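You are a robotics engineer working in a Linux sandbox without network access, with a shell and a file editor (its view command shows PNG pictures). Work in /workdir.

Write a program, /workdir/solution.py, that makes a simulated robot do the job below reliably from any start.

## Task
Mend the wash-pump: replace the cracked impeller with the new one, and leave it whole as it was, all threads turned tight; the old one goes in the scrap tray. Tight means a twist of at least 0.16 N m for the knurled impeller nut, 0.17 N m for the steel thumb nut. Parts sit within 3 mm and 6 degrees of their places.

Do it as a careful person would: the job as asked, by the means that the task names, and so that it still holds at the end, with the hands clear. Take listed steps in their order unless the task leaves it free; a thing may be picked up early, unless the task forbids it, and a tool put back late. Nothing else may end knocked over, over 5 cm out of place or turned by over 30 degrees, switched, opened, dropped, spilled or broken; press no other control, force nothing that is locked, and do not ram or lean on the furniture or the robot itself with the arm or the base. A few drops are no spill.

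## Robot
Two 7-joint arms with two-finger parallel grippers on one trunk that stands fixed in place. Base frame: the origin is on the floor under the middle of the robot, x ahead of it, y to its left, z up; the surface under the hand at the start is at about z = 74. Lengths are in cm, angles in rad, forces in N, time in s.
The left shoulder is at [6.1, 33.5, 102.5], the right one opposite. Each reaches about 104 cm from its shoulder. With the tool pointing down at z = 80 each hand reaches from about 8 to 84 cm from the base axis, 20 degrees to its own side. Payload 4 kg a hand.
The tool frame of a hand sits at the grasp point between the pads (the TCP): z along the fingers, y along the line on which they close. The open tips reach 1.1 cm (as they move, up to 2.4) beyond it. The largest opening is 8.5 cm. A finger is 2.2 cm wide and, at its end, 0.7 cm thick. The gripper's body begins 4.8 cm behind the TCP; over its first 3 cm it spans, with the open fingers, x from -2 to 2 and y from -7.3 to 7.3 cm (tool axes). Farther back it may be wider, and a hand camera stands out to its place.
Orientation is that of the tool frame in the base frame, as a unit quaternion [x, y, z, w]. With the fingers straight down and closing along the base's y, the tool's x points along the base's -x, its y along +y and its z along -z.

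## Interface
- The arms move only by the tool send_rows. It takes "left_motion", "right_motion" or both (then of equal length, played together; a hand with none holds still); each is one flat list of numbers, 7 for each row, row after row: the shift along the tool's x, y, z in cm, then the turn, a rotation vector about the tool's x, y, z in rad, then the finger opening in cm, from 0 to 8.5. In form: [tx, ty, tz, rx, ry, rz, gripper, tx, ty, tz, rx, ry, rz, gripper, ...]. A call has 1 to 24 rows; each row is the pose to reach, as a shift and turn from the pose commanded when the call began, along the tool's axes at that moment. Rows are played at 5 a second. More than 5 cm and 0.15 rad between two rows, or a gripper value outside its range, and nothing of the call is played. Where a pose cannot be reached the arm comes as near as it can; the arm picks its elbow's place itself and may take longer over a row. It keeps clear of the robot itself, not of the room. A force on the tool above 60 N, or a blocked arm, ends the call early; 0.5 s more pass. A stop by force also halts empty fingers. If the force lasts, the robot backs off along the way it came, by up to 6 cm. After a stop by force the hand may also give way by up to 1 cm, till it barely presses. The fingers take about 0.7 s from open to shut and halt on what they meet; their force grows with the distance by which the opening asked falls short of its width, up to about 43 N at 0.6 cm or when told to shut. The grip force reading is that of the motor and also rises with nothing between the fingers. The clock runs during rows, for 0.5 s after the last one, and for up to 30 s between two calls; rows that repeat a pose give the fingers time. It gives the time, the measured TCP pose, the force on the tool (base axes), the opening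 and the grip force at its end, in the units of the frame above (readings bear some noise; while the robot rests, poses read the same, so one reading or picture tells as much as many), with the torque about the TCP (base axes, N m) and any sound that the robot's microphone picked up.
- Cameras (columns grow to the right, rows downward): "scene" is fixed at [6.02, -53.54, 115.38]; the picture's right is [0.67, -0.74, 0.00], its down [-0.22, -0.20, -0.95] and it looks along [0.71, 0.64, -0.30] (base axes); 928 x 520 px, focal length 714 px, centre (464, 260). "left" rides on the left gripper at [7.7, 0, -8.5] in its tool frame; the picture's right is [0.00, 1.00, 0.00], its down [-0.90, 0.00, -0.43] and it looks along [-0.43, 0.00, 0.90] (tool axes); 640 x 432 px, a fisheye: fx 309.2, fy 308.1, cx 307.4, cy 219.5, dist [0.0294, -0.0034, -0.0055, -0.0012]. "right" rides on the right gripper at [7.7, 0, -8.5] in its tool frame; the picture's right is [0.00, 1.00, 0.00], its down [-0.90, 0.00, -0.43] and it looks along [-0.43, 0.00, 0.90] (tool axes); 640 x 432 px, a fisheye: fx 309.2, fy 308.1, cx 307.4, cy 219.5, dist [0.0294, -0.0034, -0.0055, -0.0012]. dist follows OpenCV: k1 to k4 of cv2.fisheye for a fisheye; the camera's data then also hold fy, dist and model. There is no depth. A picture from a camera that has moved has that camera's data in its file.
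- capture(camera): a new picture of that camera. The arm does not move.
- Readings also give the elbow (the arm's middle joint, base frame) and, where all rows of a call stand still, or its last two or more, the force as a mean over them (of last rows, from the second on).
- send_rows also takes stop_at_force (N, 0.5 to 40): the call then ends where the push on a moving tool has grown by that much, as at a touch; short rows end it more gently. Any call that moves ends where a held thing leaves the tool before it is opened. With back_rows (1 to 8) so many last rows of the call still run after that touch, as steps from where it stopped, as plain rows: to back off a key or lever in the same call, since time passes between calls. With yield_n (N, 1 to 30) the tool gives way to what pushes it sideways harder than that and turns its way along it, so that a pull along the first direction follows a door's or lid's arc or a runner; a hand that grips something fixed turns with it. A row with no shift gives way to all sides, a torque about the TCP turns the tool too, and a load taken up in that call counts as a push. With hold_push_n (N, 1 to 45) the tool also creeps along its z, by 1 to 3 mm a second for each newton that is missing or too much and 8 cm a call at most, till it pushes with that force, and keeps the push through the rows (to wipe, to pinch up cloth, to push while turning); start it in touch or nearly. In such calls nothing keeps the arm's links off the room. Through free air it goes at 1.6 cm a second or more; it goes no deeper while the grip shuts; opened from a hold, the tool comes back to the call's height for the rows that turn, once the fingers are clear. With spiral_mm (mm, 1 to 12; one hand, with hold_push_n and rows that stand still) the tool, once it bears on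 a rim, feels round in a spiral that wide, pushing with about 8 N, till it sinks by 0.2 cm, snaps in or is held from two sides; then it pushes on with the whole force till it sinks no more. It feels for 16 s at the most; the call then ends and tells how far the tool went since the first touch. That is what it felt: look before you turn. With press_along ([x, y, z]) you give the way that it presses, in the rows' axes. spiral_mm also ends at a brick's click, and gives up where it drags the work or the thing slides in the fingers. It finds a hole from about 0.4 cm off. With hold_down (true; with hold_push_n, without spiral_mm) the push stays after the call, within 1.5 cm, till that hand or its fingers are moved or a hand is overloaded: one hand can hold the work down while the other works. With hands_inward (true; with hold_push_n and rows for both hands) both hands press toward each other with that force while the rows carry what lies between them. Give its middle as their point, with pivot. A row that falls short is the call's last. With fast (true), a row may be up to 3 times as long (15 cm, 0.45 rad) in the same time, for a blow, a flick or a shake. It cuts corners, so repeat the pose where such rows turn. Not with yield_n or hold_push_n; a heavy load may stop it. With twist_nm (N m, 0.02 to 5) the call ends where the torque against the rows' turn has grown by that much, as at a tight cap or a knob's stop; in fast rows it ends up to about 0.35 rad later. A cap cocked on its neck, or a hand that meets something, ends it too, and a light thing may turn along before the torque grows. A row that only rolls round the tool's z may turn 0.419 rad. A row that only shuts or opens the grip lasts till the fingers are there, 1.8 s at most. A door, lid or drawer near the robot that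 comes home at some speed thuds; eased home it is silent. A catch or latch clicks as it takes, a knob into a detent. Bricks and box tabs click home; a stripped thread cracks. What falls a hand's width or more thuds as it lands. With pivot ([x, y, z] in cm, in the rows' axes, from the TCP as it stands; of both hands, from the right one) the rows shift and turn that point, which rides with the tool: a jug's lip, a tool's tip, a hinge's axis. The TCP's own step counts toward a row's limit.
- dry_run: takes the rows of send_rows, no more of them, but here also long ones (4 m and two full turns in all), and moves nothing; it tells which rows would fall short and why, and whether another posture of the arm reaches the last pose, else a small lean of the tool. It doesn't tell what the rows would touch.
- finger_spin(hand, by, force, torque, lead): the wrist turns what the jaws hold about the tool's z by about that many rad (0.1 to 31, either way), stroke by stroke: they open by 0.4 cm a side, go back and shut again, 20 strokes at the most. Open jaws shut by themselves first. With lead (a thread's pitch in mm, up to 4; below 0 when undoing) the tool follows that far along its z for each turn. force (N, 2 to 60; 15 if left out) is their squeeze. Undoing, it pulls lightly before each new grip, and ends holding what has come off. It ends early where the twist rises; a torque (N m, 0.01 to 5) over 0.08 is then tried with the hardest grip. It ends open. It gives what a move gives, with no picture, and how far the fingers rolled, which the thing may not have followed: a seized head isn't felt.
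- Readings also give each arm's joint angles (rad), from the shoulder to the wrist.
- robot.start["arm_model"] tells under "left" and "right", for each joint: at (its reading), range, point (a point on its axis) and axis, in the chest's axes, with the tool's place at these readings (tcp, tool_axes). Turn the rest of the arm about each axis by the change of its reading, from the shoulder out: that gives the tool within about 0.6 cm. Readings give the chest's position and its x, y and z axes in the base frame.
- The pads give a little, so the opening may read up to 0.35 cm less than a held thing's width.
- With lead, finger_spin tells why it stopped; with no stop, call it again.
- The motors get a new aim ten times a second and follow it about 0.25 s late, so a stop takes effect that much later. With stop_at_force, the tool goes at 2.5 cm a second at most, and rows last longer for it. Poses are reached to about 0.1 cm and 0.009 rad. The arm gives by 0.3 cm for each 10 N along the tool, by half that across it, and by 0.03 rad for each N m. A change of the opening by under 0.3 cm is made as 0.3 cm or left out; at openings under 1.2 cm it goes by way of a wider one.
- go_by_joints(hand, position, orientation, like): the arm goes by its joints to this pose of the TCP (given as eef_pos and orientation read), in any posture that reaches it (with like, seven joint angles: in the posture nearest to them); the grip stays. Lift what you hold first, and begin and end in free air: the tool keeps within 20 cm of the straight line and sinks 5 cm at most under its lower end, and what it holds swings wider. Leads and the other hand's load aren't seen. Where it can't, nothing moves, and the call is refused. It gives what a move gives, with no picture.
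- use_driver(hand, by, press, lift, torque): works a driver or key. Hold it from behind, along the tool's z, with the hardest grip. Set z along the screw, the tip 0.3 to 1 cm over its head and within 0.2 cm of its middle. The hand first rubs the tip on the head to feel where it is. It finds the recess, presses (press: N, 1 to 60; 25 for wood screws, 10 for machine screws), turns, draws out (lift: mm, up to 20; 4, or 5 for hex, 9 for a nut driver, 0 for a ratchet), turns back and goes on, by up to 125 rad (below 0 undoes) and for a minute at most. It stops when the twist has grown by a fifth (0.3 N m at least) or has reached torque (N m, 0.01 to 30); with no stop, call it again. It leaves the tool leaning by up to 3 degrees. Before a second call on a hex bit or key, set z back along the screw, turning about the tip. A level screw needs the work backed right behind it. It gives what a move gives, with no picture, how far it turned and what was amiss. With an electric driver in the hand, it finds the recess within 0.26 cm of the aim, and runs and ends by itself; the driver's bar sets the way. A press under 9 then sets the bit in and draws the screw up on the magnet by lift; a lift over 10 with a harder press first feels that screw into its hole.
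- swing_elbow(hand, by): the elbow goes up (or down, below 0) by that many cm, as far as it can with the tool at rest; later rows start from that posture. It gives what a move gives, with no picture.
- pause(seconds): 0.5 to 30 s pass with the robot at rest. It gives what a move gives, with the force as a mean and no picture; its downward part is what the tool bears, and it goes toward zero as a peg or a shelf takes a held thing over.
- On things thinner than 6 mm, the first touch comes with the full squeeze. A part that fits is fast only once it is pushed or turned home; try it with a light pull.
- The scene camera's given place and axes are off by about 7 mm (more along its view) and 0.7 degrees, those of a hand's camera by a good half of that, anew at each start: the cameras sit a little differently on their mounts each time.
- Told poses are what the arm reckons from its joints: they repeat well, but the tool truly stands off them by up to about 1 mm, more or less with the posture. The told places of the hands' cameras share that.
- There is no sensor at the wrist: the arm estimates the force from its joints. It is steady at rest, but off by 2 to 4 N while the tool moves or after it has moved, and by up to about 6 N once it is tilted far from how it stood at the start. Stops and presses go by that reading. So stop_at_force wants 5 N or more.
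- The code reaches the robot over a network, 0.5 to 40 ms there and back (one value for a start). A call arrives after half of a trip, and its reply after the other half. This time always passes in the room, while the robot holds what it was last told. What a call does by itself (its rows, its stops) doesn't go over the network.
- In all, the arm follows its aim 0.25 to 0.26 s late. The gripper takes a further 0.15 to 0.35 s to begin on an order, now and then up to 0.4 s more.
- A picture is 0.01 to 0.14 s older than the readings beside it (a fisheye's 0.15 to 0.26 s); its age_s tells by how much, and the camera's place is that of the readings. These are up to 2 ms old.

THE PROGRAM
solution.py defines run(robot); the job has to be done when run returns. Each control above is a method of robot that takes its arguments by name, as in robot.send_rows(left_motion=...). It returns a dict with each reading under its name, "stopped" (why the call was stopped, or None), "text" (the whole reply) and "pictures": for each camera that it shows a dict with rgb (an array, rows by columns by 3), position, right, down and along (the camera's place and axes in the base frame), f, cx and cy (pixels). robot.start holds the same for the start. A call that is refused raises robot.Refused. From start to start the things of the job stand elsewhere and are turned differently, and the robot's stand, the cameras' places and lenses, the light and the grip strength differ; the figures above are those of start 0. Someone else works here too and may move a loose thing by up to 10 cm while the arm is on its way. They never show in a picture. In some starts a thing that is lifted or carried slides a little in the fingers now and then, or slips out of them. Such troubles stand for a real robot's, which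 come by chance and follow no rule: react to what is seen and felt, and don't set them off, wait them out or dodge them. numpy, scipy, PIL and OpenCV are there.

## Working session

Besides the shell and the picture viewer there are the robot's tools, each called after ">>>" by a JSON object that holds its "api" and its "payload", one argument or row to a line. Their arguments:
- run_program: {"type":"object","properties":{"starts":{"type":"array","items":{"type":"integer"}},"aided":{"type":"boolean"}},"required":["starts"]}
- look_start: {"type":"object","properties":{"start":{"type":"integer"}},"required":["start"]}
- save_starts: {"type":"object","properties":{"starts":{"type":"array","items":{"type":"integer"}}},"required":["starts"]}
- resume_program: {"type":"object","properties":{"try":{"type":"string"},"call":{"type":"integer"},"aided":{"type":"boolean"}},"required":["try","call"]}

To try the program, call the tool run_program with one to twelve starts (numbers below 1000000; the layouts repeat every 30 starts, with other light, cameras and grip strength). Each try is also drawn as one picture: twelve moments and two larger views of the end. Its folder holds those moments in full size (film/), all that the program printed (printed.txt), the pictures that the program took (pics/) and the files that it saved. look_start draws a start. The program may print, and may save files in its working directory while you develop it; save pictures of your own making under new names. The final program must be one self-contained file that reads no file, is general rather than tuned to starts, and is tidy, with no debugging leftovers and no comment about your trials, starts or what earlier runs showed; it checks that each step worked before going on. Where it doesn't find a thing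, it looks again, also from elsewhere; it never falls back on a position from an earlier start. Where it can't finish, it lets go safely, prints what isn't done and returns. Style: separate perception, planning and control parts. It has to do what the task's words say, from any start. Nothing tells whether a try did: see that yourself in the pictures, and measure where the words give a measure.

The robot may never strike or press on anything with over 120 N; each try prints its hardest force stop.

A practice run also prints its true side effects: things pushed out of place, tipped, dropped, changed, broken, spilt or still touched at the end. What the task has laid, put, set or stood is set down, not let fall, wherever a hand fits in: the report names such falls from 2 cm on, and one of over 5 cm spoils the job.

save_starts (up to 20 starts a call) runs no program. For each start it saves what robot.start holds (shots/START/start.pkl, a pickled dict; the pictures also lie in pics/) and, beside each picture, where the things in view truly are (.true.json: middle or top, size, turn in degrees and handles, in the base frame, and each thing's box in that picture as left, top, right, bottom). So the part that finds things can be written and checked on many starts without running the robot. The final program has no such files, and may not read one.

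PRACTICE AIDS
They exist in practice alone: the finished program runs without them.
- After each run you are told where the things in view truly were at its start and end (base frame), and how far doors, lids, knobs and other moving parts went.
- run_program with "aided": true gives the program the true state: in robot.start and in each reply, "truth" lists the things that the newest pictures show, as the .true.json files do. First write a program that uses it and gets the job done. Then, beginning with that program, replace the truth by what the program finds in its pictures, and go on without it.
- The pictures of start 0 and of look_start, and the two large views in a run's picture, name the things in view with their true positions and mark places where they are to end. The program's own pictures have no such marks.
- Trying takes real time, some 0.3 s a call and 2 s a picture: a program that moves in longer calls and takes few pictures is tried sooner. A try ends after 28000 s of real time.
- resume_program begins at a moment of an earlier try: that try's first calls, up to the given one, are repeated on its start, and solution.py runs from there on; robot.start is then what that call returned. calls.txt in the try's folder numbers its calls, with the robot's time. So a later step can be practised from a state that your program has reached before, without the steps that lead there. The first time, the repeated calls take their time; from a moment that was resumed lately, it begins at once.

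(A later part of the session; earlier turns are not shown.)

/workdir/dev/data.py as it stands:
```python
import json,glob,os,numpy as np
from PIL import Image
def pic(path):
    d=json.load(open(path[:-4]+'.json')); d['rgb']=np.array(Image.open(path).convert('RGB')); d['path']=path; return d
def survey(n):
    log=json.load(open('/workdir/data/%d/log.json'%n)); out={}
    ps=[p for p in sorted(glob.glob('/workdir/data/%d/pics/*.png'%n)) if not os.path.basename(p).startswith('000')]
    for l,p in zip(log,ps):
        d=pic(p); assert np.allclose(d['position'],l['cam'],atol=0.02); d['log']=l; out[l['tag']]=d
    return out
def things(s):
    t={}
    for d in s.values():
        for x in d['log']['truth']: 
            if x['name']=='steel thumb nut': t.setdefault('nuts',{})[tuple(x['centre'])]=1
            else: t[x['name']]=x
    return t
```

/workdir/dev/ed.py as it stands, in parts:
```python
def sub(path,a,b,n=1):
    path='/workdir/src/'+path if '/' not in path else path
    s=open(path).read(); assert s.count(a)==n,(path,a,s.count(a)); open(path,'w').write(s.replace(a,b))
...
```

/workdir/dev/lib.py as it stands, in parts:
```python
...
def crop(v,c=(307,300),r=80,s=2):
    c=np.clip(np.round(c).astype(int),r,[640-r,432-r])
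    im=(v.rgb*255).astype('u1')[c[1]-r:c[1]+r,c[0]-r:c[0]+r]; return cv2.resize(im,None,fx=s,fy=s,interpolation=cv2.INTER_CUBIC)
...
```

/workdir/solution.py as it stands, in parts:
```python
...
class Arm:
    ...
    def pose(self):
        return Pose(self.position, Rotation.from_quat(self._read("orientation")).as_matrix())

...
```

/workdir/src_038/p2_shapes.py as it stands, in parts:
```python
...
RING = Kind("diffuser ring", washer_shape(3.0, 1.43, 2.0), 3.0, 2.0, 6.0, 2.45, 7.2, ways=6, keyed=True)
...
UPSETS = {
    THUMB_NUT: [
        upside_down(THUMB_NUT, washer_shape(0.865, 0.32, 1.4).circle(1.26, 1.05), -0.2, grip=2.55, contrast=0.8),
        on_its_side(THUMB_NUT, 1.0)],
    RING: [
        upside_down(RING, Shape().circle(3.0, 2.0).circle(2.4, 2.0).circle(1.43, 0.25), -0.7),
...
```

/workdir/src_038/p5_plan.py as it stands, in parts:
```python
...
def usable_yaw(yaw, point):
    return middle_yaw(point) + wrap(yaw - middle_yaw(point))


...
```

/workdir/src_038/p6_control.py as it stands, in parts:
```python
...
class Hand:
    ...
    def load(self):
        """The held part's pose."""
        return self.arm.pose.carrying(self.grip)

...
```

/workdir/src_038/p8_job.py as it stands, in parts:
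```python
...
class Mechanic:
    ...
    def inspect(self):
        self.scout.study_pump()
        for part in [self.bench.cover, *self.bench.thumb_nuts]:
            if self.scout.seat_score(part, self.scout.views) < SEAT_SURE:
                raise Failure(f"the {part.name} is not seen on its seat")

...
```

```bash
cd /workdir; cat runs/038_start123/calls.txt | cut -c1-160 | grep -n "" | sed -n 150,200p; ls runs/038_start123/pics | grep png | tr '\n' ' '; grep -n "def ways_to_take" -A32 src/p5_plan.py
```

```text
150:150 298.3 s send_rows
151:151 299.6 s send_rows
152:152 304.9 s send_rows
153:153 306.0 s send_rows
154:154 311.1 s send_rows
155:155 311.9 s send_rows
156:156 312.6 s send_rows
157:157 313.3 s send_rows
158:158 314.1 s send_rows
159:159 315.2 s send_rows
160:160 320.3 s send_rows
161:161 321.8 s send_rows
162:162 326.8 s send_rows
163:163 327.6 s send_rows
164:164 328.7 s send_rows
165:165 333.9 s send_rows
166:166 335.1 s send_rows
167:167 340.2 s send_rows
168:168 341.0 s send_rows
169:169 341.7 s send_rows
170:170 342.4 s send_rows
171:171 343.2 s send_rows
172:172 344.3 s send_rows
173:173 349.5 s send_rows
174:174 350.6 s send_rows
175:175 355.8 s send_rows
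176:176 357.1 s send_rows
177:177 362.4 s send_rows
178:178 363.1 s send_rows
179:179 365.1 s send_rows
180:180 367.3 s send_rows
181:181 371.3 s send_rows
182:182 372.0 s send_rows
183:183 372.8 s send_rows
184:184 376.8 s send_rows
185:185 378.4 s send_rows
186:186 379.4 s send_rows
187:187 380.4 s pause
188:188 380.4 s capture
189:189 381.6 s send_rows
190:190 383.2 s send_rows
191:191 387.8 s send_rows
192:192 389.1 s send_rows
193:193 389.8 s send_rows
194:194 390.8 s pause
195:195 390.9 s capture
196:196 391.6 s send_rows
197:197 394.6 s send_rows
198:198 395.3 s send_rows
199:199 396.4 s send_rows
200:200 401.3 s send_rows
000_left.png 000_right.png 000_scene.png 007_right.png 011_right.png 014_right.png 018_right.png 021_right.png 025_right.png 029_right.png 052_right.png 055_right.png 059_right.png 062_right.png 068_right.png 1074_right.png 1078_right.png 1099_right.png 1102_right.png 1105_right.png 1108_right.png 1111_right.png 1114_right.png 1117_right.png 1120_right.png 150_right.png 156_right.png 221_right.png 229_right.png 287_right.png 291_right.png 313_right.png 318_right.png 338_right.png 343_right.png 412_right.png 417_right.png 433_right.png 437_right.png 446_right.png 451_right.png 458_right.png 472_right.png 475_right.png 478_right.png 481_right.png 484_right.png 487_right.png 490_right.png 494_right.png 497_right.png 500_right.png 503_right.png 506_right.png 510_right.png 523_right.png 530_right.png 535_right.png 542_right.png 548_right.png 553_right.png 561_right.png 654_right.png 658_right.png 672_right.png 680_right.png 685_right.png 698_right.png 707_right.png 712_right.png 724_right.png 781_right.png 837_right.png 843_right.png 855_right.png 956_right.png 961_right.png 975_right.png 242:    def ways_to_take(self, part):
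243-        """The stances in which the hand gets down to the part without meeting the pump."""
244-        kind, pose = part.kind, self.seat_of(part) if part.fitted else part.pose
245-        yaws = [usable_yaw(pose.yaw + 2 * math.pi * way / kind.ways, pose.origin) for way in range(kind.ways)]
246-        if part.fitted:
247-            return [Stance(yaw) for yaw in yaws]
248-        things = self.obstacles(but=part, clutter=False)
249-        pump = np.vstack([things[things[:, 3] > max(pose.origin[2], TABLE + 6.0) + 0.5], things[-1]])
250-        stances = [Stance.pitched(yaw, pitch) for yaw in yaws for pitch in kind.leans]
251-        stances += [Stance(yaw, shy=True) for yaw in yaws]
252-        points = {stance: grasp_point(pose, kind, stance) for stance in stances}
253-        return [stance for stance, point in points.items()
254-                if stance.reaches(point + UP * HOVER)
255-                and clearance(point + UP * 0.6 * stance.shy, stance, kind.gap, pump) > -0.1]
256-
257-    def taking_stance(self, part, near, berth):
258-        """How to take the part so that the hand need not turn on its way: upright, unless it cannot get there so.
259-
260-        A part that was tipped onto its edge is taken so that it is tipped on the same way round.
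261-        """
262-        kind, pose = part.kind, self.seat_of(part) if part.fitted else part.pose
263-        here, there = self.obstacles(but=part, pump=not part.fitted), self.obstacles(but=part)
264-        here = np.vstack([here[here[:, 3] > pose.origin[2] + 0.1], here[-1]])
265-
266-        def score(stance):
267-            point = grasp_point(pose, kind, stance)
268-            total = merit(point, stance, kind.gap, here, near) - (2.4 + 2 * stance.slant) * (stance.slant > 0)
269-            total -= 4 * stance.shy + 2 * sum(abs(wrap(stance.yaw - yaw, math.pi)) < 0.4 for yaw in part.blocked)
270-            if kind.on_edge and part.tipped is not None:
271-                return total + 3 * math.cos(stance.yaw - part.tipped)
272-            if berth is not None:
273-                return min(total, merit(point + berth - pose.origin, stance, kind.gap, there, near))
274-            on_pump = stance.yaw + (self.pump.yaw - pose.yaw) * kind.keyed
```

```bash
cd /workdir; python3 -c "
from PIL import Image
ns=[313,318,338,343,685,698,707,712]
W=Image.new('RGB',(4*480,2*324))
for i,n in enumerate(ns):
    W.paste(Image.open(f'runs/038_start123/pics/{n}_right.png').resize((480,324)),((i%4)*480,(i//4)*324))
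W.save('my/ring_a.png')"; cat dev/t_ring2.py | head -30; cat dev/lib.py | head -60
```

```text
exec(open('/workdir/dev/lib.py').read())
ims=[];lab=[]
for run in ('036_start2','037_start14','027_start50','023_start13'):
    m=runmount(run); pcs=piccalls(run); on=False
    for l in open('/workdir/runs/%s/trace.txt'%run):
        if '== STEP' in l: on='diffuser' in l; n=0
        if on and ' pic ' in l and n<3:
            n+=1
            v=runviews(run,[int(l.split()[0])],m)[0]
            ims.append(crop(v,(307,285),105,1.5)); lab.append(run[-4:]+' '+l.split()[0])
sheet(ims[:15],5,labels=lab)
import sys,glob,time,math
sys.path.insert(0,'/workdir/dev')
from data import *
import cv2
for f in sorted(glob.glob('/workdir/src/p[0-5]*.py')): exec(compile(open(f).read(),f,'exec'))
def overlay(view,items,scale=3,crop=None,mask=True,rad=None):
    im=(view.rgb*255).astype('u1').copy()
    if mask: im[view.clear<0.5]=(im[view.clear<0.5]*0.6+[0,0,80]).astype('u1')
    im=cv2.resize(im,None,fx=scale,fy=scale,interpolation=cv2.INTER_CUBIC); allp=[]
    for shape,pose in items:
        m=Match(view,shape,pose,2); w=m.weights(1.8); allp+=list(m.pixels)
        for p,x in zip(m.pixels,w):
            cv2.circle(im,tuple(int(round(c)) for c in (p+0.5)*scale-0.5),1,(0,255,0) if x>0.4 else (255,0,255),-1)
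    if rad and allp:
        a=np.array(allp); c=((a.min(0)+a.max(0))/2).astype(int); c=np.clip(c,rad,[640-rad,432-rad]); crop=(c[0]-rad,c[1]-rad,c[0]+rad,c[1]+rad)
    if crop: im=im[crop[1]*scale:crop[3]*scale,crop[0]*scale:crop[2]*scale]
    return im
def sheet(ims,cols,out='/workdir/my/a.png',labels=None):
    h=max(i.shape[0] for i in ims); w=max(i.shape[1] for i in ims); W=np.zeros((h*((len(ims)+cols-1)//cols),w*cols,3),'u1')
    for k,i in enumerate(ims):
        i=np.ascontiguousarray(i if i.ndim==3 else np.dstack([i]*3))
        if labels: cv2.putText(i,str(labels[k]),(3,14),0,0.5,(255,255,0),1)
        W[k//cols*h:k//cols*h+i.shape[0],k%cols*w:k%cols*w+i.shape[1]]=i
    Image.fromarray(W).save(out)
def true_pump(s):
    t=things(s); n=np.array(list(t['nuts']))[:3]; c=n.mean(0); z=np.cross(n[1]-n[0],n[2]-n[0]); z/=np.linalg.norm(z)*np.sign(z[2])
    x=c-n[0]; x-=z*(x@z); x/=np.linalg.norm(x)
    want=heading(math.radians(t['pump cover']['yaw']+270))
    x=max([(c-k)/np.linalg.norm(c-k) for k in n],key=lambda v:v@want); x-=z*(x@z); x/=np.linalg.norm(x)
    return Pose(c-10.9*z,np.array([x,np.cross(z,x),z]).T)
class Frozen:
    """keeps sample counts the same while sizes are varied"""
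    def __init__(s): s.rec=[]; s.play=None
    def __call__(s,x,*a):
        if s.play is None: s.rec.append(_round(x)); return s.rec[-1]
        return s.play.pop(0)
_round=round
def bundle(build,G,keys,sets,reaches,sig=0.3,verbose=True):
    """sets: list of dict(views,pose,freedom,cal)"""
    global round
    for reach in reaches:
        fr=Frozen(); round=fr; base=build(G); var=[]
        for k in keys:
            fr.play=list(fr.rec); var.append(build({**G,k:G[k]+1e-3}))
        round=_round
        K=len(keys); N=np.eye(K)/sig**2; b=np.zeros(K); back=[]
        for S in sets:
            m=S['views'][0].mount; spread=np.concatenate([S['freedom'],Mount.SPREAD*S['cal']]); free=np.flatnonzero(spread); F=len(free)
            A=np.zeros((F+K,F+K)); r=np.zeros(F+K); A[:F,:F]=np.diag(1/spread[free]**2); r[:F]=-np.concatenate([np.zeros(6),m.error])[free]/spread[free]**2
            for v in S['views']:
                pose=S['pose']; eye=pose.to_own(v.camera().origin); M=Match(v,base,pose,reach)
                if not len(M.points): continue
                o=base.outline(eye); idx=np.flatnonzero(~base.hidden(o,eye)); idx=idx[v.shows(v.project(pose.to_world(o[idx]))[None])[0]]
                J=[M.shift(pose.nudged(p[:6]),m.error+p[6:])*1e3 for p in np.eye(12)[free]*1e-3]
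                for sh in var:
                    d=sh.outline(eye)[idx]-o[idx]; d[np.abs(d).max(1)>0.01]=0
                    J.append(((v.project(pose.to_world(o[idx]+d))-M.pixels)*M.normals).sum(1)*1e3)
                J=np.array(J); W=J*M.weights(0.6*reach); A+=W@J.T; r+=W@M.offsets
            Ai=np.linalg.inv(A[:F,:F]); N+=A[F:,F:]-A[F:,:F]@Ai@A[:F,F:]; b+=r[F:]-A[F:,:F]@Ai@r[:F]; back.append((Ai,A[:F,F:],r[:F],free))
        dg=np.linalg.solve(N,b) if K else np.zeros(0)
```

View /workdir/my/ring_a.png

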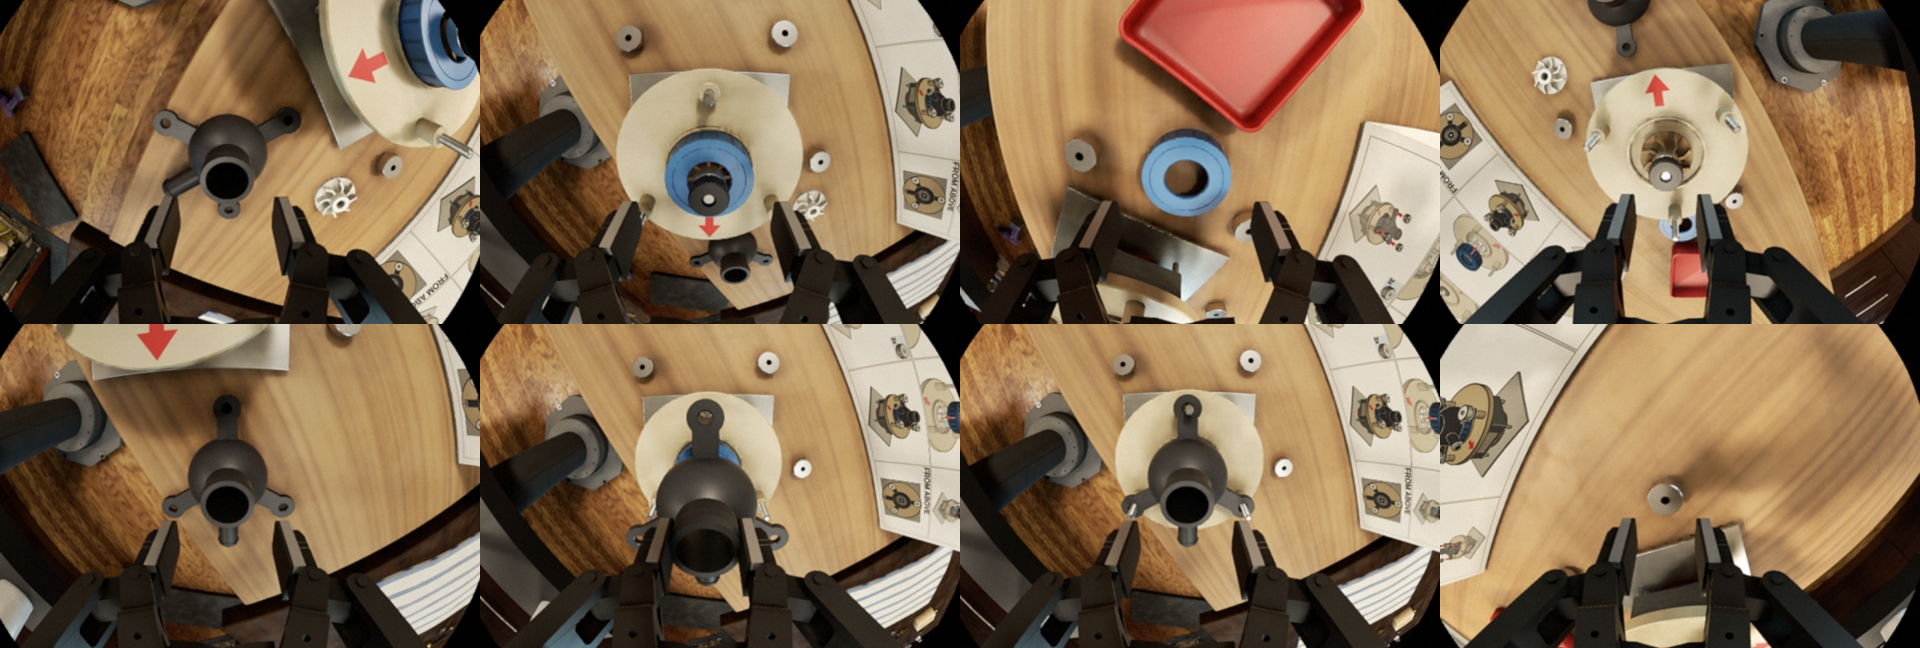

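```bash
cd /workdir; python3 -c "
from PIL import Image
a=Image.open('runs/038_start123/pics/318_right.png').crop((220,150,400,330)).resize((720,720),Image.LANCZOS)
b=Image.open('runs/038_start123/pics/338_right.png').crop((210,140,390,320)).resize((720,720),Image.LANCZOS)
W=Image.new('RGB',(1440,720)); W.paste(a,(0,0)); W.paste(b,(720,0)); W.save('my/ring_b.png')"; grep -n "def close_on" -A40 src/p6_control.py
```

```text
203:    def close_on(self, part, pose, squeeze=None):
204-        self.free_height = self.arm.position[2]
205-        self.part, self.grip = part, pose.within(self.arm.pose)
206-        self.grip.origin[1] = 0.0
207-        self.arm.grip(part.kind.width - (squeeze or part.kind.squeeze))
208-        part.missed = [] if self.holding else [*part.missed, pose.origin]
209-        self.check_hold()
210-
211-    def let_go(self):
212-        gap = self.part.kind.gap if self.part else self.arm.asked_opening
213-        self.part = None
214-        self.arm.grip(gap)
215-
216-    def back_off(self):
217-        self.let_go()
218-        self.arm.move(drawn_in(self.arm.position + UP * HOVER, self.arm.stance.reaches), self.arm.stance)
219-
220-    def lift(self, height):
221-        """Draws the held part straight up. If it sticks, it is lowered again."""
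222-        start = self.arm.position
223-        stuck = self.arm.shift(UP * height, step=0.3, touch=14.0)
224-        self.check_hold()
225-        if stuck:
226-            self.arm.shift(at_height(self.arm.position, start[2]) - self.arm.position, step=0.2, touch=self.TOUCH)
227-            raise Mishap("it sticks")
228-
229-    def heave(self, height):
230-        """Raises the heavy thing in the fingers till its foot is at that height and the hand bears its weight."""
231-        for _ in range(4):
232-            self.arm.shift(UP * np.clip(height - self.load.origin[2] + 0.3, 0.3, 2.0), step=0.35)
233-            self.check_hold()
234-            if self.load.origin[2] > height - 0.2 and self.arm.weight > 14.0:
235-                return
236-        raise Mishap("it does not come up")
237-
238-    def unburden(self):
239-        """Lowers the heavy thing in the fingers till the table bears it."""
240-        if self.arm.weight > 9.0:
241-            self.arm.shift(-UP * max(self.load.origin[2] - TABLE - 0.3, 0.3), step=0.3, touch=20.0)
242-        for _ in range(10):
243-            if self.arm.weight < 9.0:
```

View /workdir/my/ring_b.png

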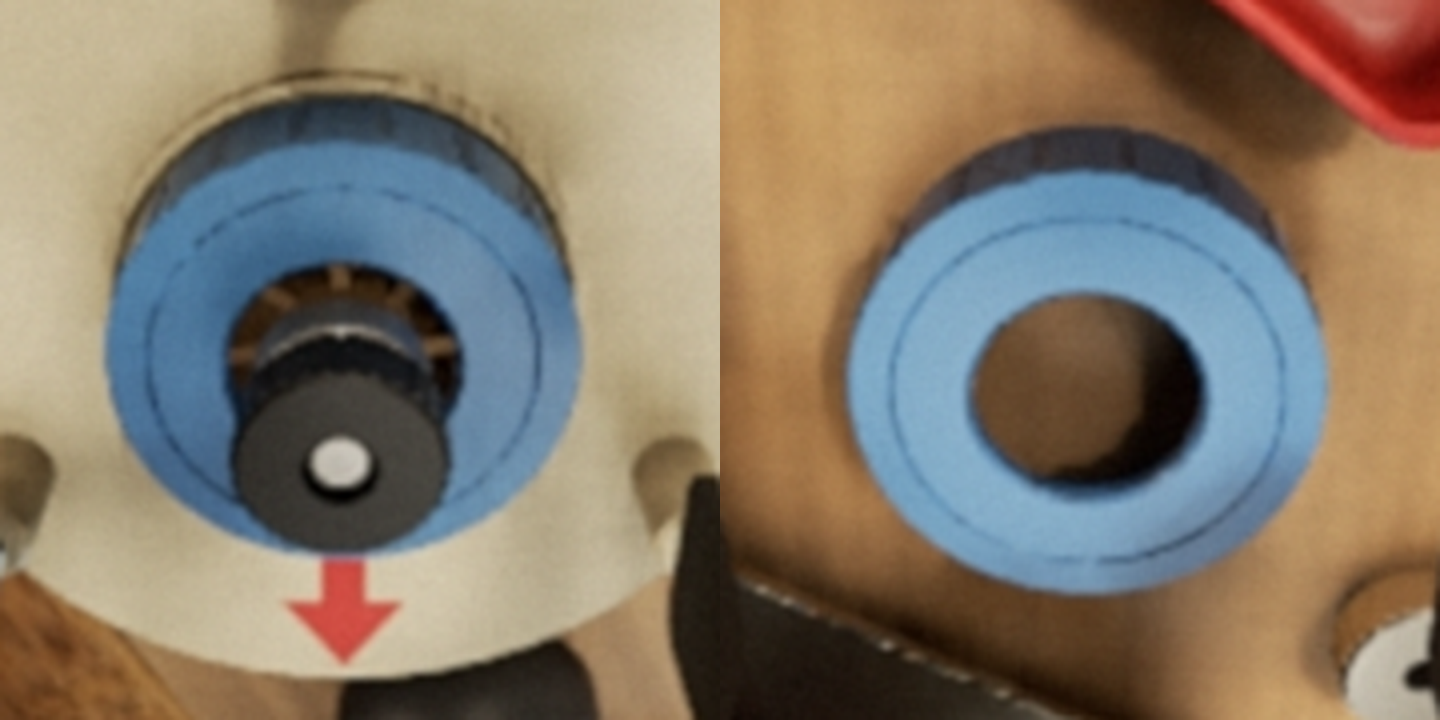

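```bash
cd /workdir; cat runs/038_start123/pics/318_right.json | head -c 900; echo; cat dev/data.py | head -50
```

```text
{"position": [64.47, -8.66, 96.98], "right": [0.8834, -0.4686, -0.0051], "down": [-0.4208, -0.798, 0.4314], "along": [-0.2062, -0.3789, -0.9022], "f": 309.2, "cx": 307.4, "cy": 219.5, "fy": 308.1, "dist": [0.0294, -0.0034, -0.0055, -0.0012], "model": "fisheye", "age_s": 0.17}
import json,glob,os,numpy as np
from PIL import Image
def pic(path):
    d=json.load(open(path[:-4]+'.json')); d['rgb']=np.array(Image.open(path).convert('RGB')); d['path']=path; return d
def survey(n):
    log=json.load(open('/workdir/data/%d/log.json'%n)); out={}
    ps=[p for p in sorted(glob.glob('/workdir/data/%d/pics/*.png'%n)) if not os.path.basename(p).startswith('000')]
    for l,p in zip(log,ps):
        d=pic(p); assert np.allclose(d['position'],l['cam'],atol=0.02); d['log']=l; out[l['tag']]=d
    return out
def things(s):
    t={}
    for d in s.values():
        for x in d['log']['truth']: 
            if x['name']=='steel thumb nut': t.setdefault('nuts',{})[tuple(x['centre'])]=1
            else: t[x['name']]=x
    return t
```

```bash
cd /workdir; cat > dev/t_ring3.py <<'EOF'
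import json,glob,os,sys,math,numpy as np,cv2
from PIL import Image
for run in sys.argv[1:]:
    ps=sorted([p for p in glob.glob(f'/workdir/runs/{run}/pics/*_right.png')],key=lambda p:int(os.path.basename(p).split('_')[0]))
    out=[]
    for p in ps:
        im=np.array(Image.open(p).convert('RGB')).astype(int)
        c=im[170:330,230:390]
        blue=((c[...,2]-c[...,0])>35).mean()
        if blue>0.2:
            d=json.load(open(p[:-4]+'.json'))
            yaw=math.degrees(math.atan2(d['right'][1],d['right'][0]))
            out.append(f"{os.path.basename(p).split('_')[0]}:{yaw:.0f}@{d['position'][2]:.0f}")
    print(run,' '.join(out))
EOF
python3 dev/t_ring3.py $(cd runs; ls -d 038_*)
```

```text
038_start120 313:34@97 327:19@89 598:19@89 608:34@99 615:34@97
038_start121 270:-24@97 286:-39@89 604:-39@89 615:-24@99 625:-24@96
038_start122 361:-171@89 632:-170@89 641:144@99
038_start123 318:-28@97 338:2@89 658:2@89 672:-28@99 680:-28@97
038_start124 350:-63@97 362:-63@89 624:177@89 638:177@99 645:176@97
038_start125 286:-170@97 300:-140@89 587:-140@89 598:-170@99 607:-170@97
038_start126 314:-60@97 328:-45@89 603:-45@90 613:-60@99 620:-60@97
038_start127 318:11@97 341:10@89 619:-109@89 632:-109@99 641:-109@97
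038_start128 
038_start129 317:-165@97 333:-149@89 618:-150@89 627:-165@99 637:-165@97
038_start130 324:170@97 340:171@89 610:171@89 618:171@99 626:171@97
038_start131 327:36@97 342:22@90 622:22@89 635:36@99 644:37@97
```

```bash
cd /workdir; python3 - <<'EOF'
from PIL import Image,ImageDraw
L={120:(313,615),121:(270,625),123:(318,680),124:(350,645),125:(286,607),126:(314,620),127:(318,641),129:(317,637),130:(324,626),131:(327,644)}
W=Image.new('RGB',(10*190,2*230))
for i,(s,ns) in enumerate(L.items()):
    for j,n in enumerate(ns):
        a=Image.open(f'runs/038_start{s}/pics/{n}_right.png').crop((175,70,435,385)).resize((190,230))
        ImageDraw.Draw(a).text((3,3),str(s),fill=(255,255,0)); W.paste(a,(i*190,j*230))
W.save('my/ring_c.png')
EOF
```

```text
(no output)
```

View /workdir/my/ring_c.png

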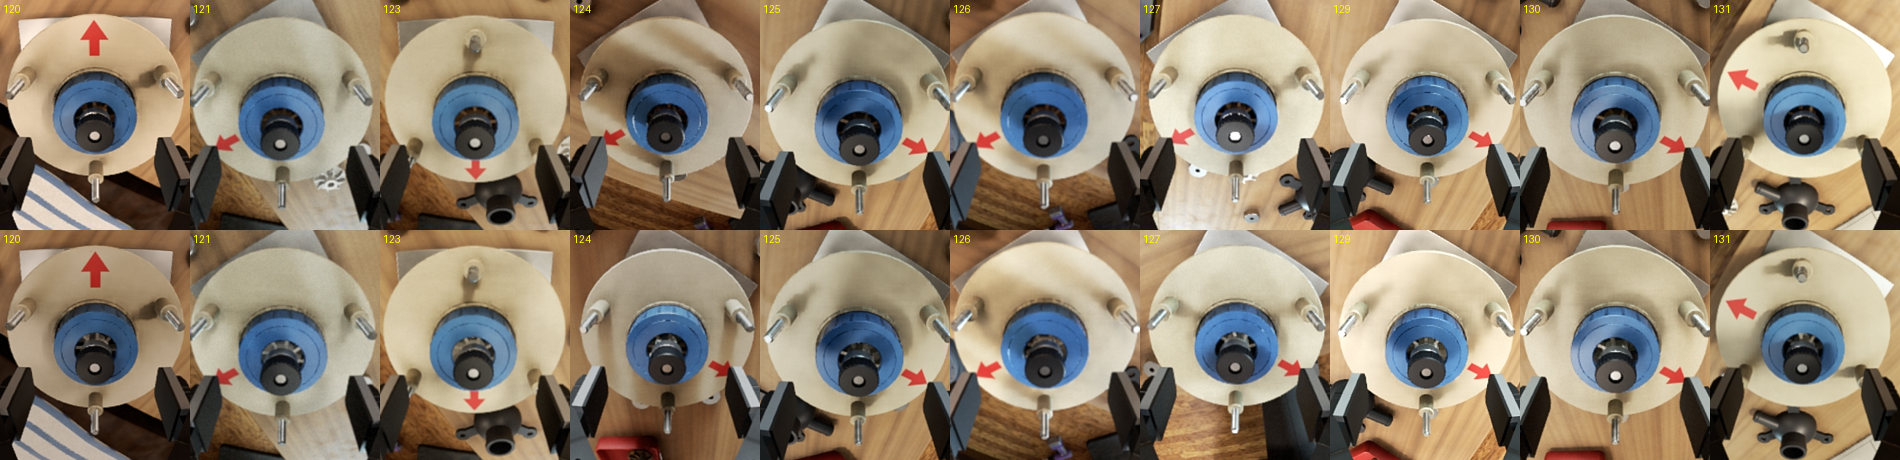

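```bash
cd /workdir; grep -n "^HOVER\|^CRUISE\|^HARD_SQ" src/*.py; sed -n 320,330p runs/038_start120/calls.txt; cat dev/build.sh; cat > dev/p_ringw.py <<'EOF'
import math, numpy as np
def run(robot):
    s=robot.start
    z=s['right_eef_pos'][2]; print(s['right_eef_pos'],s['right_opening'])
    d=z-76.45
    r=robot.send_rows(right_motion=sum([[0,0,d*(i+1)/8,0,0,0,7.2] for i in range(8)],[]))
    print(r['right_eef_pos'],r['stopped'])
    for k in range(17):
        r=robot.send_rows(right_motion=[0,0,0,0,0,0,5.38]*4)
        o=[robot.pause(seconds=0.5)['right_opening'] for _ in range(2)]
        print(k*2.5,r['right_opening'],o,r['right_grip_force'])
        robot.send_rows(right_motion=[0,0,0,0,0,0,7.2]*3)
        robot.send_rows(right_motion=[0,0,0,0,0,math.radians(2.5),7.2]*2)
    for w in (5.38,5.0,4.5,4.0,0):
        r=robot.send_rows(right_motion=[0,0,0,0,0,0,w]*4)
        print(w,r['right_opening'],r['right_grip_force'])
    robot.send_rows(right_motion=[0,0,0,0,0,0,7.2]*3)
    robot.send_rows(right_motion=[0,0,-4,0,0,0,7.2]*3)
EOF
cp dev/p_ringw.py solution.py
```

```text
src/p5_plan.py:14:HOVER = 4.6                 # the hand looks at a part from this far above its grasp point
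src/p5_plan.py:16:CRUISE = 3.3                # a part is carried this far over the bare table
src/p6_control.py:7:HARD_SQUEEZE = 1.2
320 645.0 s send_rows
321 650.2 s send_rows
322 650.9 s send_rows
323 651.6 s send_rows
324 652.3 s send_rows
325 653.4 s send_rows
326 658.6 s send_rows
327 659.7 s send_rows
328 664.8 s send_rows
329 665.5 s send_rows
330 666.2 s send_rows
#!/bin/sh
# build.sh            final program
# build.sh '{json}'   traced program with that configuration
cd /workdir
if [ -z "$1" ]; then cat src/p*.py > solution.py; else cat src/p*.py dev/trace.py | sed "s|@CONF@|$1|" > solution.py; fi
python3 -m py_compile solution.py && (python3 -m pyflakes solution.py 2>/dev/null | head); wc -l solution.py
```

```bash
cd /workdir; grep capture runs/038_start120/calls.txt | awk '{print $1}' | tr '\n' ' '; echo; ls runs/038_start120/pics | grep right.png | sed 's/_right.png//' | sort -n | tr '\n' ' '; grep -n "def piccalls" -A8 dev/lib.py
```

```text
6 9 12 15 18 21 24 41 44 47 50 54 111 117 174 180 247 252 264 269 282 287 348 352 361 365 381 386 392 399 405 409 419 428 432 442 538 542 552 559 564 576 584 588 601 730 735 743 840 845 855 943 947 969 972 975 978 981 984 987 990 
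000 007 011 015 019 022 026 030 053 057 060 064 069 139 146 211 218 290 295 308 313 327 333 397 401 411 415 431 437 443 450 456 460 471 480 484 494 594 598 608 615 620 633 641 645 658 790 795 804 903 908 918 1008 1012 1035 1038 1041 1044 1047 1050 1053 1056 74:def piccalls(run): return [int(l.split()[0]) for l in open('/workdir/runs/%s/trace.txt'%run) if ' pic ' in l]
75-def crop(v,c=(307,300),r=80,s=2):
76-    c=np.clip(np.round(c).astype(int),r,[640-r,432-r])
77-    im=(v.rgb*255).astype('u1')[c[1]-r:c[1]+r,c[0]-r:c[0]+r]; return cv2.resize(im,None,fx=s,fy=s,interpolation=cv2.INTER_CUBIC)
78-def runmount(run):
79-    l=[l for l in open('/workdir/runs/%s/trace.txt'%run) if ' mount ' in l][-1]; m=Mount(); m.error=np.array([float(x) for x in l.split(' mount ')[1].strip('[] \n').split()]); return m
80-def resviews(run,calls,mount=None):
81-    """views of a resumed traced run by call number"""
82-    mount=mount or Mount(); op={}
```

>>> {"api": "resume_program", "payload": {
  "try": "038_start120",
  "call": 282
}}

```text
start 120: the program ran to its end; ended at 685 s after 93 calls; force stops 0; side effects: none; picture: runs/039_start120/film.png
truly, at the start (base frame, cm): wash pump motor middle [69.9, -7.0, 80.8], turned -147.0 degrees; diffuser ring middle [70.1, -6.8, 83.4], turned -147.0 degrees; pump cover middle [70.6, -6.7, 87.0], turned -147.0 degrees; knurled impeller nut middle [70.4, -6.6, 86.0], turned -147.0 degrees; steel thumb nut middle [73.5, -11.5, 85.7], turned -147.0 degrees; steel thumb nut middle [73.0, -1.5, 85.1], turned -147.0 degrees; steel thumb nut middle [64.6, -6.9, 86.3], turned -147.0 degrees; scrap top [65.7, 14.5, 74.4], turned -57.0 degrees; scrap tray middle [65.7, 14.5, 75.4], turned -57.0 degrees
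truly, at the end (base frame, cm): wash pump motor middle [67.4, -24.2, 80.0], turned -146.0 degrees; new impeller middle [64.1, -7.9, 74.9], turned -107.0 degrees; diffuser ring middle [59.0, -14.7, 75.0], turned -159.0 degrees; pump cover middle [57.8, 1.8, 76.6], turned -146.0 degrees; knurled impeller nut middle [67.4, -24.2, 85.1], turned -146.0 degrees; steel thumb nut middle [56.0, -8.8, 74.7], turned 156.0 degrees; steel thumb nut middle [73.3, -12.3, 74.7], turned 25.0 degrees; steel thumb nut middle [55.3, -27.2, 74.7], turned 146.0 degrees; cracked impeller middle [67.4, -24.2, 82.8], turned -146.0 degrees; scrap top [65.7, 14.5, 74.4], turned -57.0 degrees; scrap tray middle [65.7, 14.5, 75.4], turned -57.0 degrees; wash pump leaflet middle [93.5, 7.8, 87.3], turned -95.0 degrees
[59.17, -14.74, 81.05] 7.2
[59.14, -14.77, 76.4] None
0.0 6.0 [6.0, 6.0] 19.3
2.5 6.0 [6.0, 6.0] 19.0
5.0 5.96 [5.96, 5.96] 19.5
7.5 5.96 [5.96, 5.96] 19.1
10.0 5.88 [5.88, 5.88] 18.6
12.5 5.84 [5.84, 5.84] 18.8
15.0 5.8 [5.8, 5.8] 19.4
17.5 5.88 [5.88, 5.88] 18.7
20.0 5.92 [5.92, 5.92] 19.2
22.5 5.96 [5.96, 5.96] 18.8
25.0 5.96 [5.96, 5.96] 17.5
27.5 6.0 [6.0, 6.0] 19.1
30.0 6.0 [6.0, 6.0] 19.0
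32.5 6.0 [6.0, 6.0] 19.3
35.0 5.96 [5.96, 5.96] 19.5
37.5 5.96 [5.96, 5.96] 19.2
40.0 5.92 [5.92, 5.92] 19.1
5.38 5.84 18.7
5.0 5.84 25.8
4.5 5.84 31.5
4.0 5.84 32.1
0 5.84 32.0
```

```bash
cd /workdir; cat > dev/p_ringw.py <<'EOF'
import math, numpy as np
def run(robot):
    s=robot.start
    z=s['right_eef_pos'][2]; print(s['right_eef_pos'],s['right_opening'])
    d=z-84.05
    for a in (15,7.5,7.5):
        robot.send_rows(right_motion=[0,0,0,0,0,math.radians(a),7.2]*3)
        r=robot.send_rows(right_motion=sum([[0,0,d*(i+1)/16,0,0,0,7.2] for i in range(16)],[]),stop_at_force=6)
        print('roll',a,r['right_eef_pos'],r['stopped'],r['right_wrist_force'],r['right_opening'])
        dd=z-r['right_eef_pos'][2]
        if not r['stopped']:
            robot.capture(camera='right')
            for w in (7.6,8.0,8.5,7.2):
                r=robot.send_rows(right_motion=[0,0,0,0,0,0,w]*4)
                print('  ',w,r['right_opening'],r['right_grip_force'],r['right_wrist_force'],r['right_eef_pos'])
        robot.send_rows(right_motion=sum([[0,0,-dd*(i+1)/8,0,0,0,7.2] for i in range(8)],[]))
EOF
cp dev/p_ringw.py solution.py; grep -n "def holding" -B1 -A12 src/p6_control.py; grep -n "def descend_on" -A22 src/p6_control.py
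```

```text
151-    @property
152:    def holding(self):
153-        return self.part is not None and -0.38 < self.arm.opening - self.part.kind.width < 0.25
154-
155-    def check_hold(self):
156-        if self.part is not None and not self.holding:
157-            raise Mishap("it is not in the fingers")
158-
159-    def travel(self, point, stance, opening=None):
160-        """Goes to a pose over the top of whatever stands on the way, and turns only where there is room."""
161-        arm, bench = self.arm, self.bench
162-        if arm.wrist_flipped:
163-            arm.unwind(REST_PLACE, 0.0)
164-        if flat_distance(arm.position, point) > 1.0 or abs(stance.yaw - arm.stance.yaw) > 0.1:
192:    def descend_on(self, part, pose, stance):
193-        """From above, slips the open fingers over the part."""
194-        arm, point = self.arm, grasp_point(pose, part.kind, stance)
195-        arm.settle(at_height(point, arm.position[2]), stance, part.kind.gap)
196-        touched = arm.shift(point - arm.position, step=0.4, touch=10.0)
197-        if arm.position[2] > point[2] + 0.2:
198-            part.blocked.append(stance.yaw)
199-            raise Mishap("the fingers met something on their way down")
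200-        if not touched:
201-            arm.settle(point, stance)
202-
203-    def close_on(self, part, pose, squeeze=None):
204-        self.free_height = self.arm.position[2]
205-        self.part, self.grip = part, pose.within(self.arm.pose)
206-        self.grip.origin[1] = 0.0
207-        self.arm.grip(part.kind.width - (squeeze or part.kind.squeeze))
208-        part.missed = [] if self.holding else [*part.missed, pose.origin]
209-        self.check_hold()
210-
211-    def let_go(self):
212-        gap = self.part.kind.gap if self.part else self.arm.asked_opening
213-        self.part = None
214-        self.arm.grip(gap)
```

>>> {"api": "resume_program", "payload": {
  "try": "038_start120",
  "call": 269
}}

```text
start 120: the program ran to its end; ended at 583 s after 24 calls; force stops 0; side effects: none; picture: runs/040_start120/film.png
truly, at the start (base frame, cm): wash pump motor middle [69.9, -7.0, 80.8], turned -147.0 degrees; diffuser ring middle [70.1, -6.8, 83.4], turned -147.0 degrees; pump cover middle [70.6, -6.7, 87.0], turned -147.0 degrees; knurled impeller nut middle [70.4, -6.6, 86.0], turned -147.0 degrees; steel thumb nut middle [73.5, -11.5, 85.7], turned -147.0 degrees; steel thumb nut middle [73.0, -1.5, 85.1], turned -147.0 degrees; steel thumb nut middle [64.6, -6.9, 86.3], turned -147.0 degrees; scrap top [65.7, 14.5, 74.4], turned -57.0 degrees; scrap tray middle [65.7, 14.5, 75.4], turned -57.0 degrees
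truly, at the end (base frame, cm): wash pump motor middle [67.4, -24.2, 80.0], turned -146.0 degrees; new impeller middle [64.1, -7.9, 74.9], turned -107.0 degrees; thrust collar middle [67.4, -24.2, 84.1], turned -146.0 degrees; diffuser ring middle [67.4, -24.2, 82.6], turned -146.0 degrees; pump cover middle [57.8, 1.8, 76.6], turned -146.0 degrees; knurled impeller nut middle [67.4, -24.2, 85.1], turned -146.0 degrees; steel thumb nut middle [56.0, -8.8, 74.7], turned 156.0 degrees; steel thumb nut middle [73.3, -12.3, 74.7], turned 25.0 degrees; steel thumb nut middle [55.3, -27.2, 74.7], turned 146.0 degrees; cracked impeller middle [67.4, -24.2, 82.8], turned -146.0 degrees; scrap top [65.7, 14.5, 74.4], turned -57.0 degrees; striped tea towel middle [85.1, -57.0, 75.1], its own corners [[66.7, -37.8, 75.1], [61.2, -67.3, 75.1], [102.7, -75.5, 75.1], [108.1, -46.0, 75.1]], 100% lying open; scrap tray middle [65.7, 14.5, 75.4], turned -57.0 degrees; wash pump leaflet middle [93.5, 7.8, 87.3], turned -95.0 degrees
[67.38, -24.34, 88.7] 7.16
roll 15 [67.37, -24.4, 83.94] None [0.5, 0.5, 1.4] 7.16
   7.6 7.68 0.0 [0.5, 0.5, 1.5] [67.37, -24.39, 83.95]
   8.0 8.08 0.1 [0.5, 0.6, 1.6] [67.37, -24.39, 83.95]
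   8.5 8.52 0.0 [0.5, 0.6, 1.5] [67.37, -24.39, 83.95]
   7.2 7.24 0.1 [0.5, 0.6, 1.6] [67.37, -24.39, 83.95]
roll 7.5 [67.32, -24.33, 84.1] None [-0.1, 1.1, 0.9] 7.24
   7.6 7.64 0.1 [-0.4, 0.1, 1.9] [67.38, -24.41, 84.08]
   8.0 8.0 0.1 [0.8, 0.7, 1.3] [67.4, -24.41, 84.09]
   8.5 8.48 0.1 [2.3, -0.3, 0.9] [67.45, -24.34, 84.11]
   7.2 7.16 0.1 [0.7, -0.2, 1.1] [67.42, -24.35, 84.07]
roll 7.5 [67.32, -24.38, 83.98] None [0.9, 0.3, 2.5] 7.16
   7.6 7.68 0.0 [0.9, 1.2, 1.9] [67.38, -24.33, 84.06]
   8.0 8.08 0.0 [1.5, 1.4, 1.9] [67.39, -24.33, 84.07]
   8.5 8.52 0.1 [2.3, 1.3, 2.1] [67.43, -24.34, 84.09]
   7.2 7.2 0.1 [0.8, 0.9, 1.7] [67.38, -24.34, 84.03]
```

```bash
cd /workdir; dev/build.sh; diff -rq src src_038 && echo src_same; grep -n "\.ways\|ways=" src/*.py; grep -n "kind.width\|\.width" src/*.py; grep -n "keyed" src/*.py
```

```text
2091 solution.py
src_same
src/p2_shapes.py:195:RING = Kind("diffuser ring", washer_shape(3.0, 1.43, 2.0), 3.0, 2.0, 6.0, 2.45, 7.2, ways=6, keyed=True)
src/p2_shapes.py:211:    return replace(kind, shape=shape, height=kind.width, grip=max(kind.grip, radius + 1.3), ways=2,
src/p5_plan.py:245:        yaws = [usable_yaw(pose.yaw + 2 * math.pi * way / kind.ways, pose.origin) for way in range(kind.ways)]
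src/p5_plan.py:277:        stances = self.ways_to_take(part)
src/p5_plan.py:284:        return (part for part in self.kept if part.astray and len(part.blocked) < 2 and self.ways_to_take(part))
src/p2_shapes.py:209:    radius, end = kind.width / 2, length / 2
src/p2_shapes.py:211:    return replace(kind, shape=shape, height=kind.width, grip=max(kind.grip, radius + 1.3), ways=2,
src/p5_plan.py:205:            borne = over_plate if z < 1.0 else part.kind.width / 2 < math.hypot(x, y) < 7.2
src/p5_plan.py:214:        body = np.vstack([hand_spheres(kind.width), [*grip.origin, kind.radius]])
src/p6_control.py:153:        return self.part is not None and -0.38 < self.arm.opening - self.part.kind.width < 0.25
src/p6_control.py:207:        self.arm.grip(part.kind.width - (squeeze or part.kind.squeeze))
src/p2_shapes.py:173:    keyed: bool = False             # whether it goes back turned as it came off
src/p2_shapes.py:194:COVER = Kind("cover", cover_shape(), 7.0, 5.2, 3.6, 5.7, 5.2, squeeze=1.1, keyed=True, marks=PIPE_MOUTH)
src/p2_shapes.py:195:RING = Kind("diffuser ring", washer_shape(3.0, 1.43, 2.0), 3.0, 2.0, 6.0, 2.45, 7.2, ways=6, keyed=True)
src/p5_plan.py:274:            on_pump = stance.yaw + (self.pump.yaw - pose.yaw) * kind.keyed
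src/p5_plan.py:296:        if part.kind.keyed:
```

```bash
cd /workdir; python3 - <<'EOF'
exec(open('/workdir/dev/ed.py').read())
import inspect
print(inspect.signature(sub))
EOF
cat dev/ed.py; sed -n 158,176p src/p2_shapes.py; sed -n 205,232p src/p2_shapes.py
```

```text
(path, a, b, n=1)
def sub(path,a,b,n=1):
    path='/workdir/src/'+path if '/' not in path else path
    s=open(path).read(); assert s.count(a)==n,(path,a,s.count(a)); open(path,'w').write(s.replace(a,b))
def between(path,start,end,new):
    path='/workdir/src/'+path if '/' not in path else path
    s=open(path).read(); i=s.index(start); j=len(s) if end is None else s.index(end,i); open(path,'w').write(s[:i]+new+s[j:])

@dataclass(frozen=True)
class Kind:
    """What is known of a sort of part. Heights count from its foot."""

    name: str
    shape: Shape
    radius: float                   # of its footprint
    height: float
    width: float                    # where the fingers take it
    grip: float                     # height of the TCP when they do
    gap: float                      # finger opening that slips over it
    squeeze: float = 0.62           # by how much the opening asked falls short of its width
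    ways: int = 24                  # from how many sides the fingers fit round it
    leans: tuple = tuple(np.arange(-7, 8) / 10)     # the pitches at which the hand may take it
    keyed: bool = False             # whether it goes back turned as it came off
    marks: Shape = None             # its round features, if it is not round as a whole
    yaws: tuple = (0.0,)            # how to turn them when looking for it
    contrast: float = 1.0           # how plainly its edges show
    return replace(kind, shape=shape, leans=(lean,), **changes)


def on_its_side(kind, length):
    radius, end = kind.width / 2, length / 2
    shape = Shape().arch(radius, -end).arch(radius, end).rod((-end, 0, radius), (end, 0, radius), radius)
    return replace(kind, shape=shape, height=kind.width, grip=max(kind.grip, radius + 1.3), ways=2,
                   leans=(-0.2, 0.0, 0.2), yaws=tuple(np.radians(range(0, 180, 20))), contrast=0.75)


# How else the parts can come to rest after a fall.
UPSETS = {
    THUMB_NUT: [
        upside_down(THUMB_NUT, washer_shape(0.865, 0.32, 1.4).circle(1.26, 1.05), -0.2, grip=2.55, contrast=0.8),
        on_its_side(THUMB_NUT, 1.0)],
    RING: [
        upside_down(RING, Shape().circle(3.0, 2.0).circle(2.4, 2.0).circle(1.43, 0.25), -0.7),
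        on_its_side(RING, 2.0)],
    IMPELLER_NUT: [
        upside_down(IMPELLER_NUT, washer_shape(0.8, 0.44, 1.3, depth=0.3).circle(1.22, 0.75, depth=0.75), -0.2),
        on_its_side(IMPELLER_NUT, 1.3)],
    COLLAR: [
        on_its_side(COLLAR, 0.8)],
    IMPELLER: [
        upside_down(IMPELLER, washer_shape(2.19, 0.45, 1.8), -0.6, width=4.38, grip=2.6, gap=5.6, contrast=0.9)]}


class Part:
```

```bash
cd /workdir; python3 - <<'EOF'
exec(open('/workdir/dev/ed.py').read())
sub('p2_shapes.py','''    ways: int = 24                  # from how many sides the fingers fit round it
''','''    ways: range = range(0, 360, 15)                 # the sides from which the hand may take it, in degrees
''')
sub('p2_shapes.py','''2.45, 7.2, ways=6, keyed=True)
''','''2.45, 7.2, squeeze=0.8,
            ways=range(15, 360, 30), keyed=True)    # held by two of its twelve flats, it cannot turn
''')
sub('p2_shapes.py','''radius + 1.3), ways=2,
''','''radius + 1.3), ways=range(0, 360, 180),
''')
sub('p5_plan.py','''usable_yaw(pose.yaw + 2 * math.pi * way / kind.ways, pose.origin) for way in range(kind.ways)]''',
 '''usable_yaw(pose.yaw + math.radians(way), pose.origin) for way in kind.ways]''')
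EOF
dev/build.sh; awk '{ if (length($0)>120) print FILENAME": "FNR }' solution.py; python3 -c "
import solution as s
print(hash(s.RING), list(s.RING.ways), [list(k.ways)[:3] for k in s.UPSETS[s.RING]])"; diff -r src src_038; cp -r src src_041
```

```text
2092 solution.py
3977803591524766687 [15, 45, 75, 105, 135, 165, 195, 225, 255, 285, 315, 345] [[15, 45, 75], [0, 180]]
diff -r src/p2_shapes.py src_038/p2_shapes.py
171c171
<     ways: range = range(0, 360, 15)                 # the sides from which the hand may take it, in degrees
---
>     ways: int = 24                  # from how many sides the fingers fit round it
195,196c195
< RING = Kind("diffuser ring", washer_shape(3.0, 1.43, 2.0), 3.0, 2.0, 6.0, 2.45, 7.2, squeeze=0.8,
<             ways=range(15, 360, 30), keyed=True)    # held by two of its twelve flats, it cannot turn
---
> RING = Kind("diffuser ring", washer_shape(3.0, 1.43, 2.0), 3.0, 2.0, 6.0, 2.45, 7.2, ways=6, keyed=True)
212c211
<     return replace(kind, shape=shape, height=kind.width, grip=max(kind.grip, radius + 1.3), ways=range(0, 360, 180),
---
>     return replace(kind, shape=shape, height=kind.width, grip=max(kind.grip, radius + 1.3), ways=2,
diff -r src/p5_plan.py src_038/p5_plan.py
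245c245
<         yaws = [usable_yaw(pose.yaw + math.radians(way), pose.origin) for way in kind.ways]
---
>         yaws = [usable_yaw(pose.yaw + 2 * math.pi * way / kind.ways, pose.origin) for way in range(kind.ways)]
```

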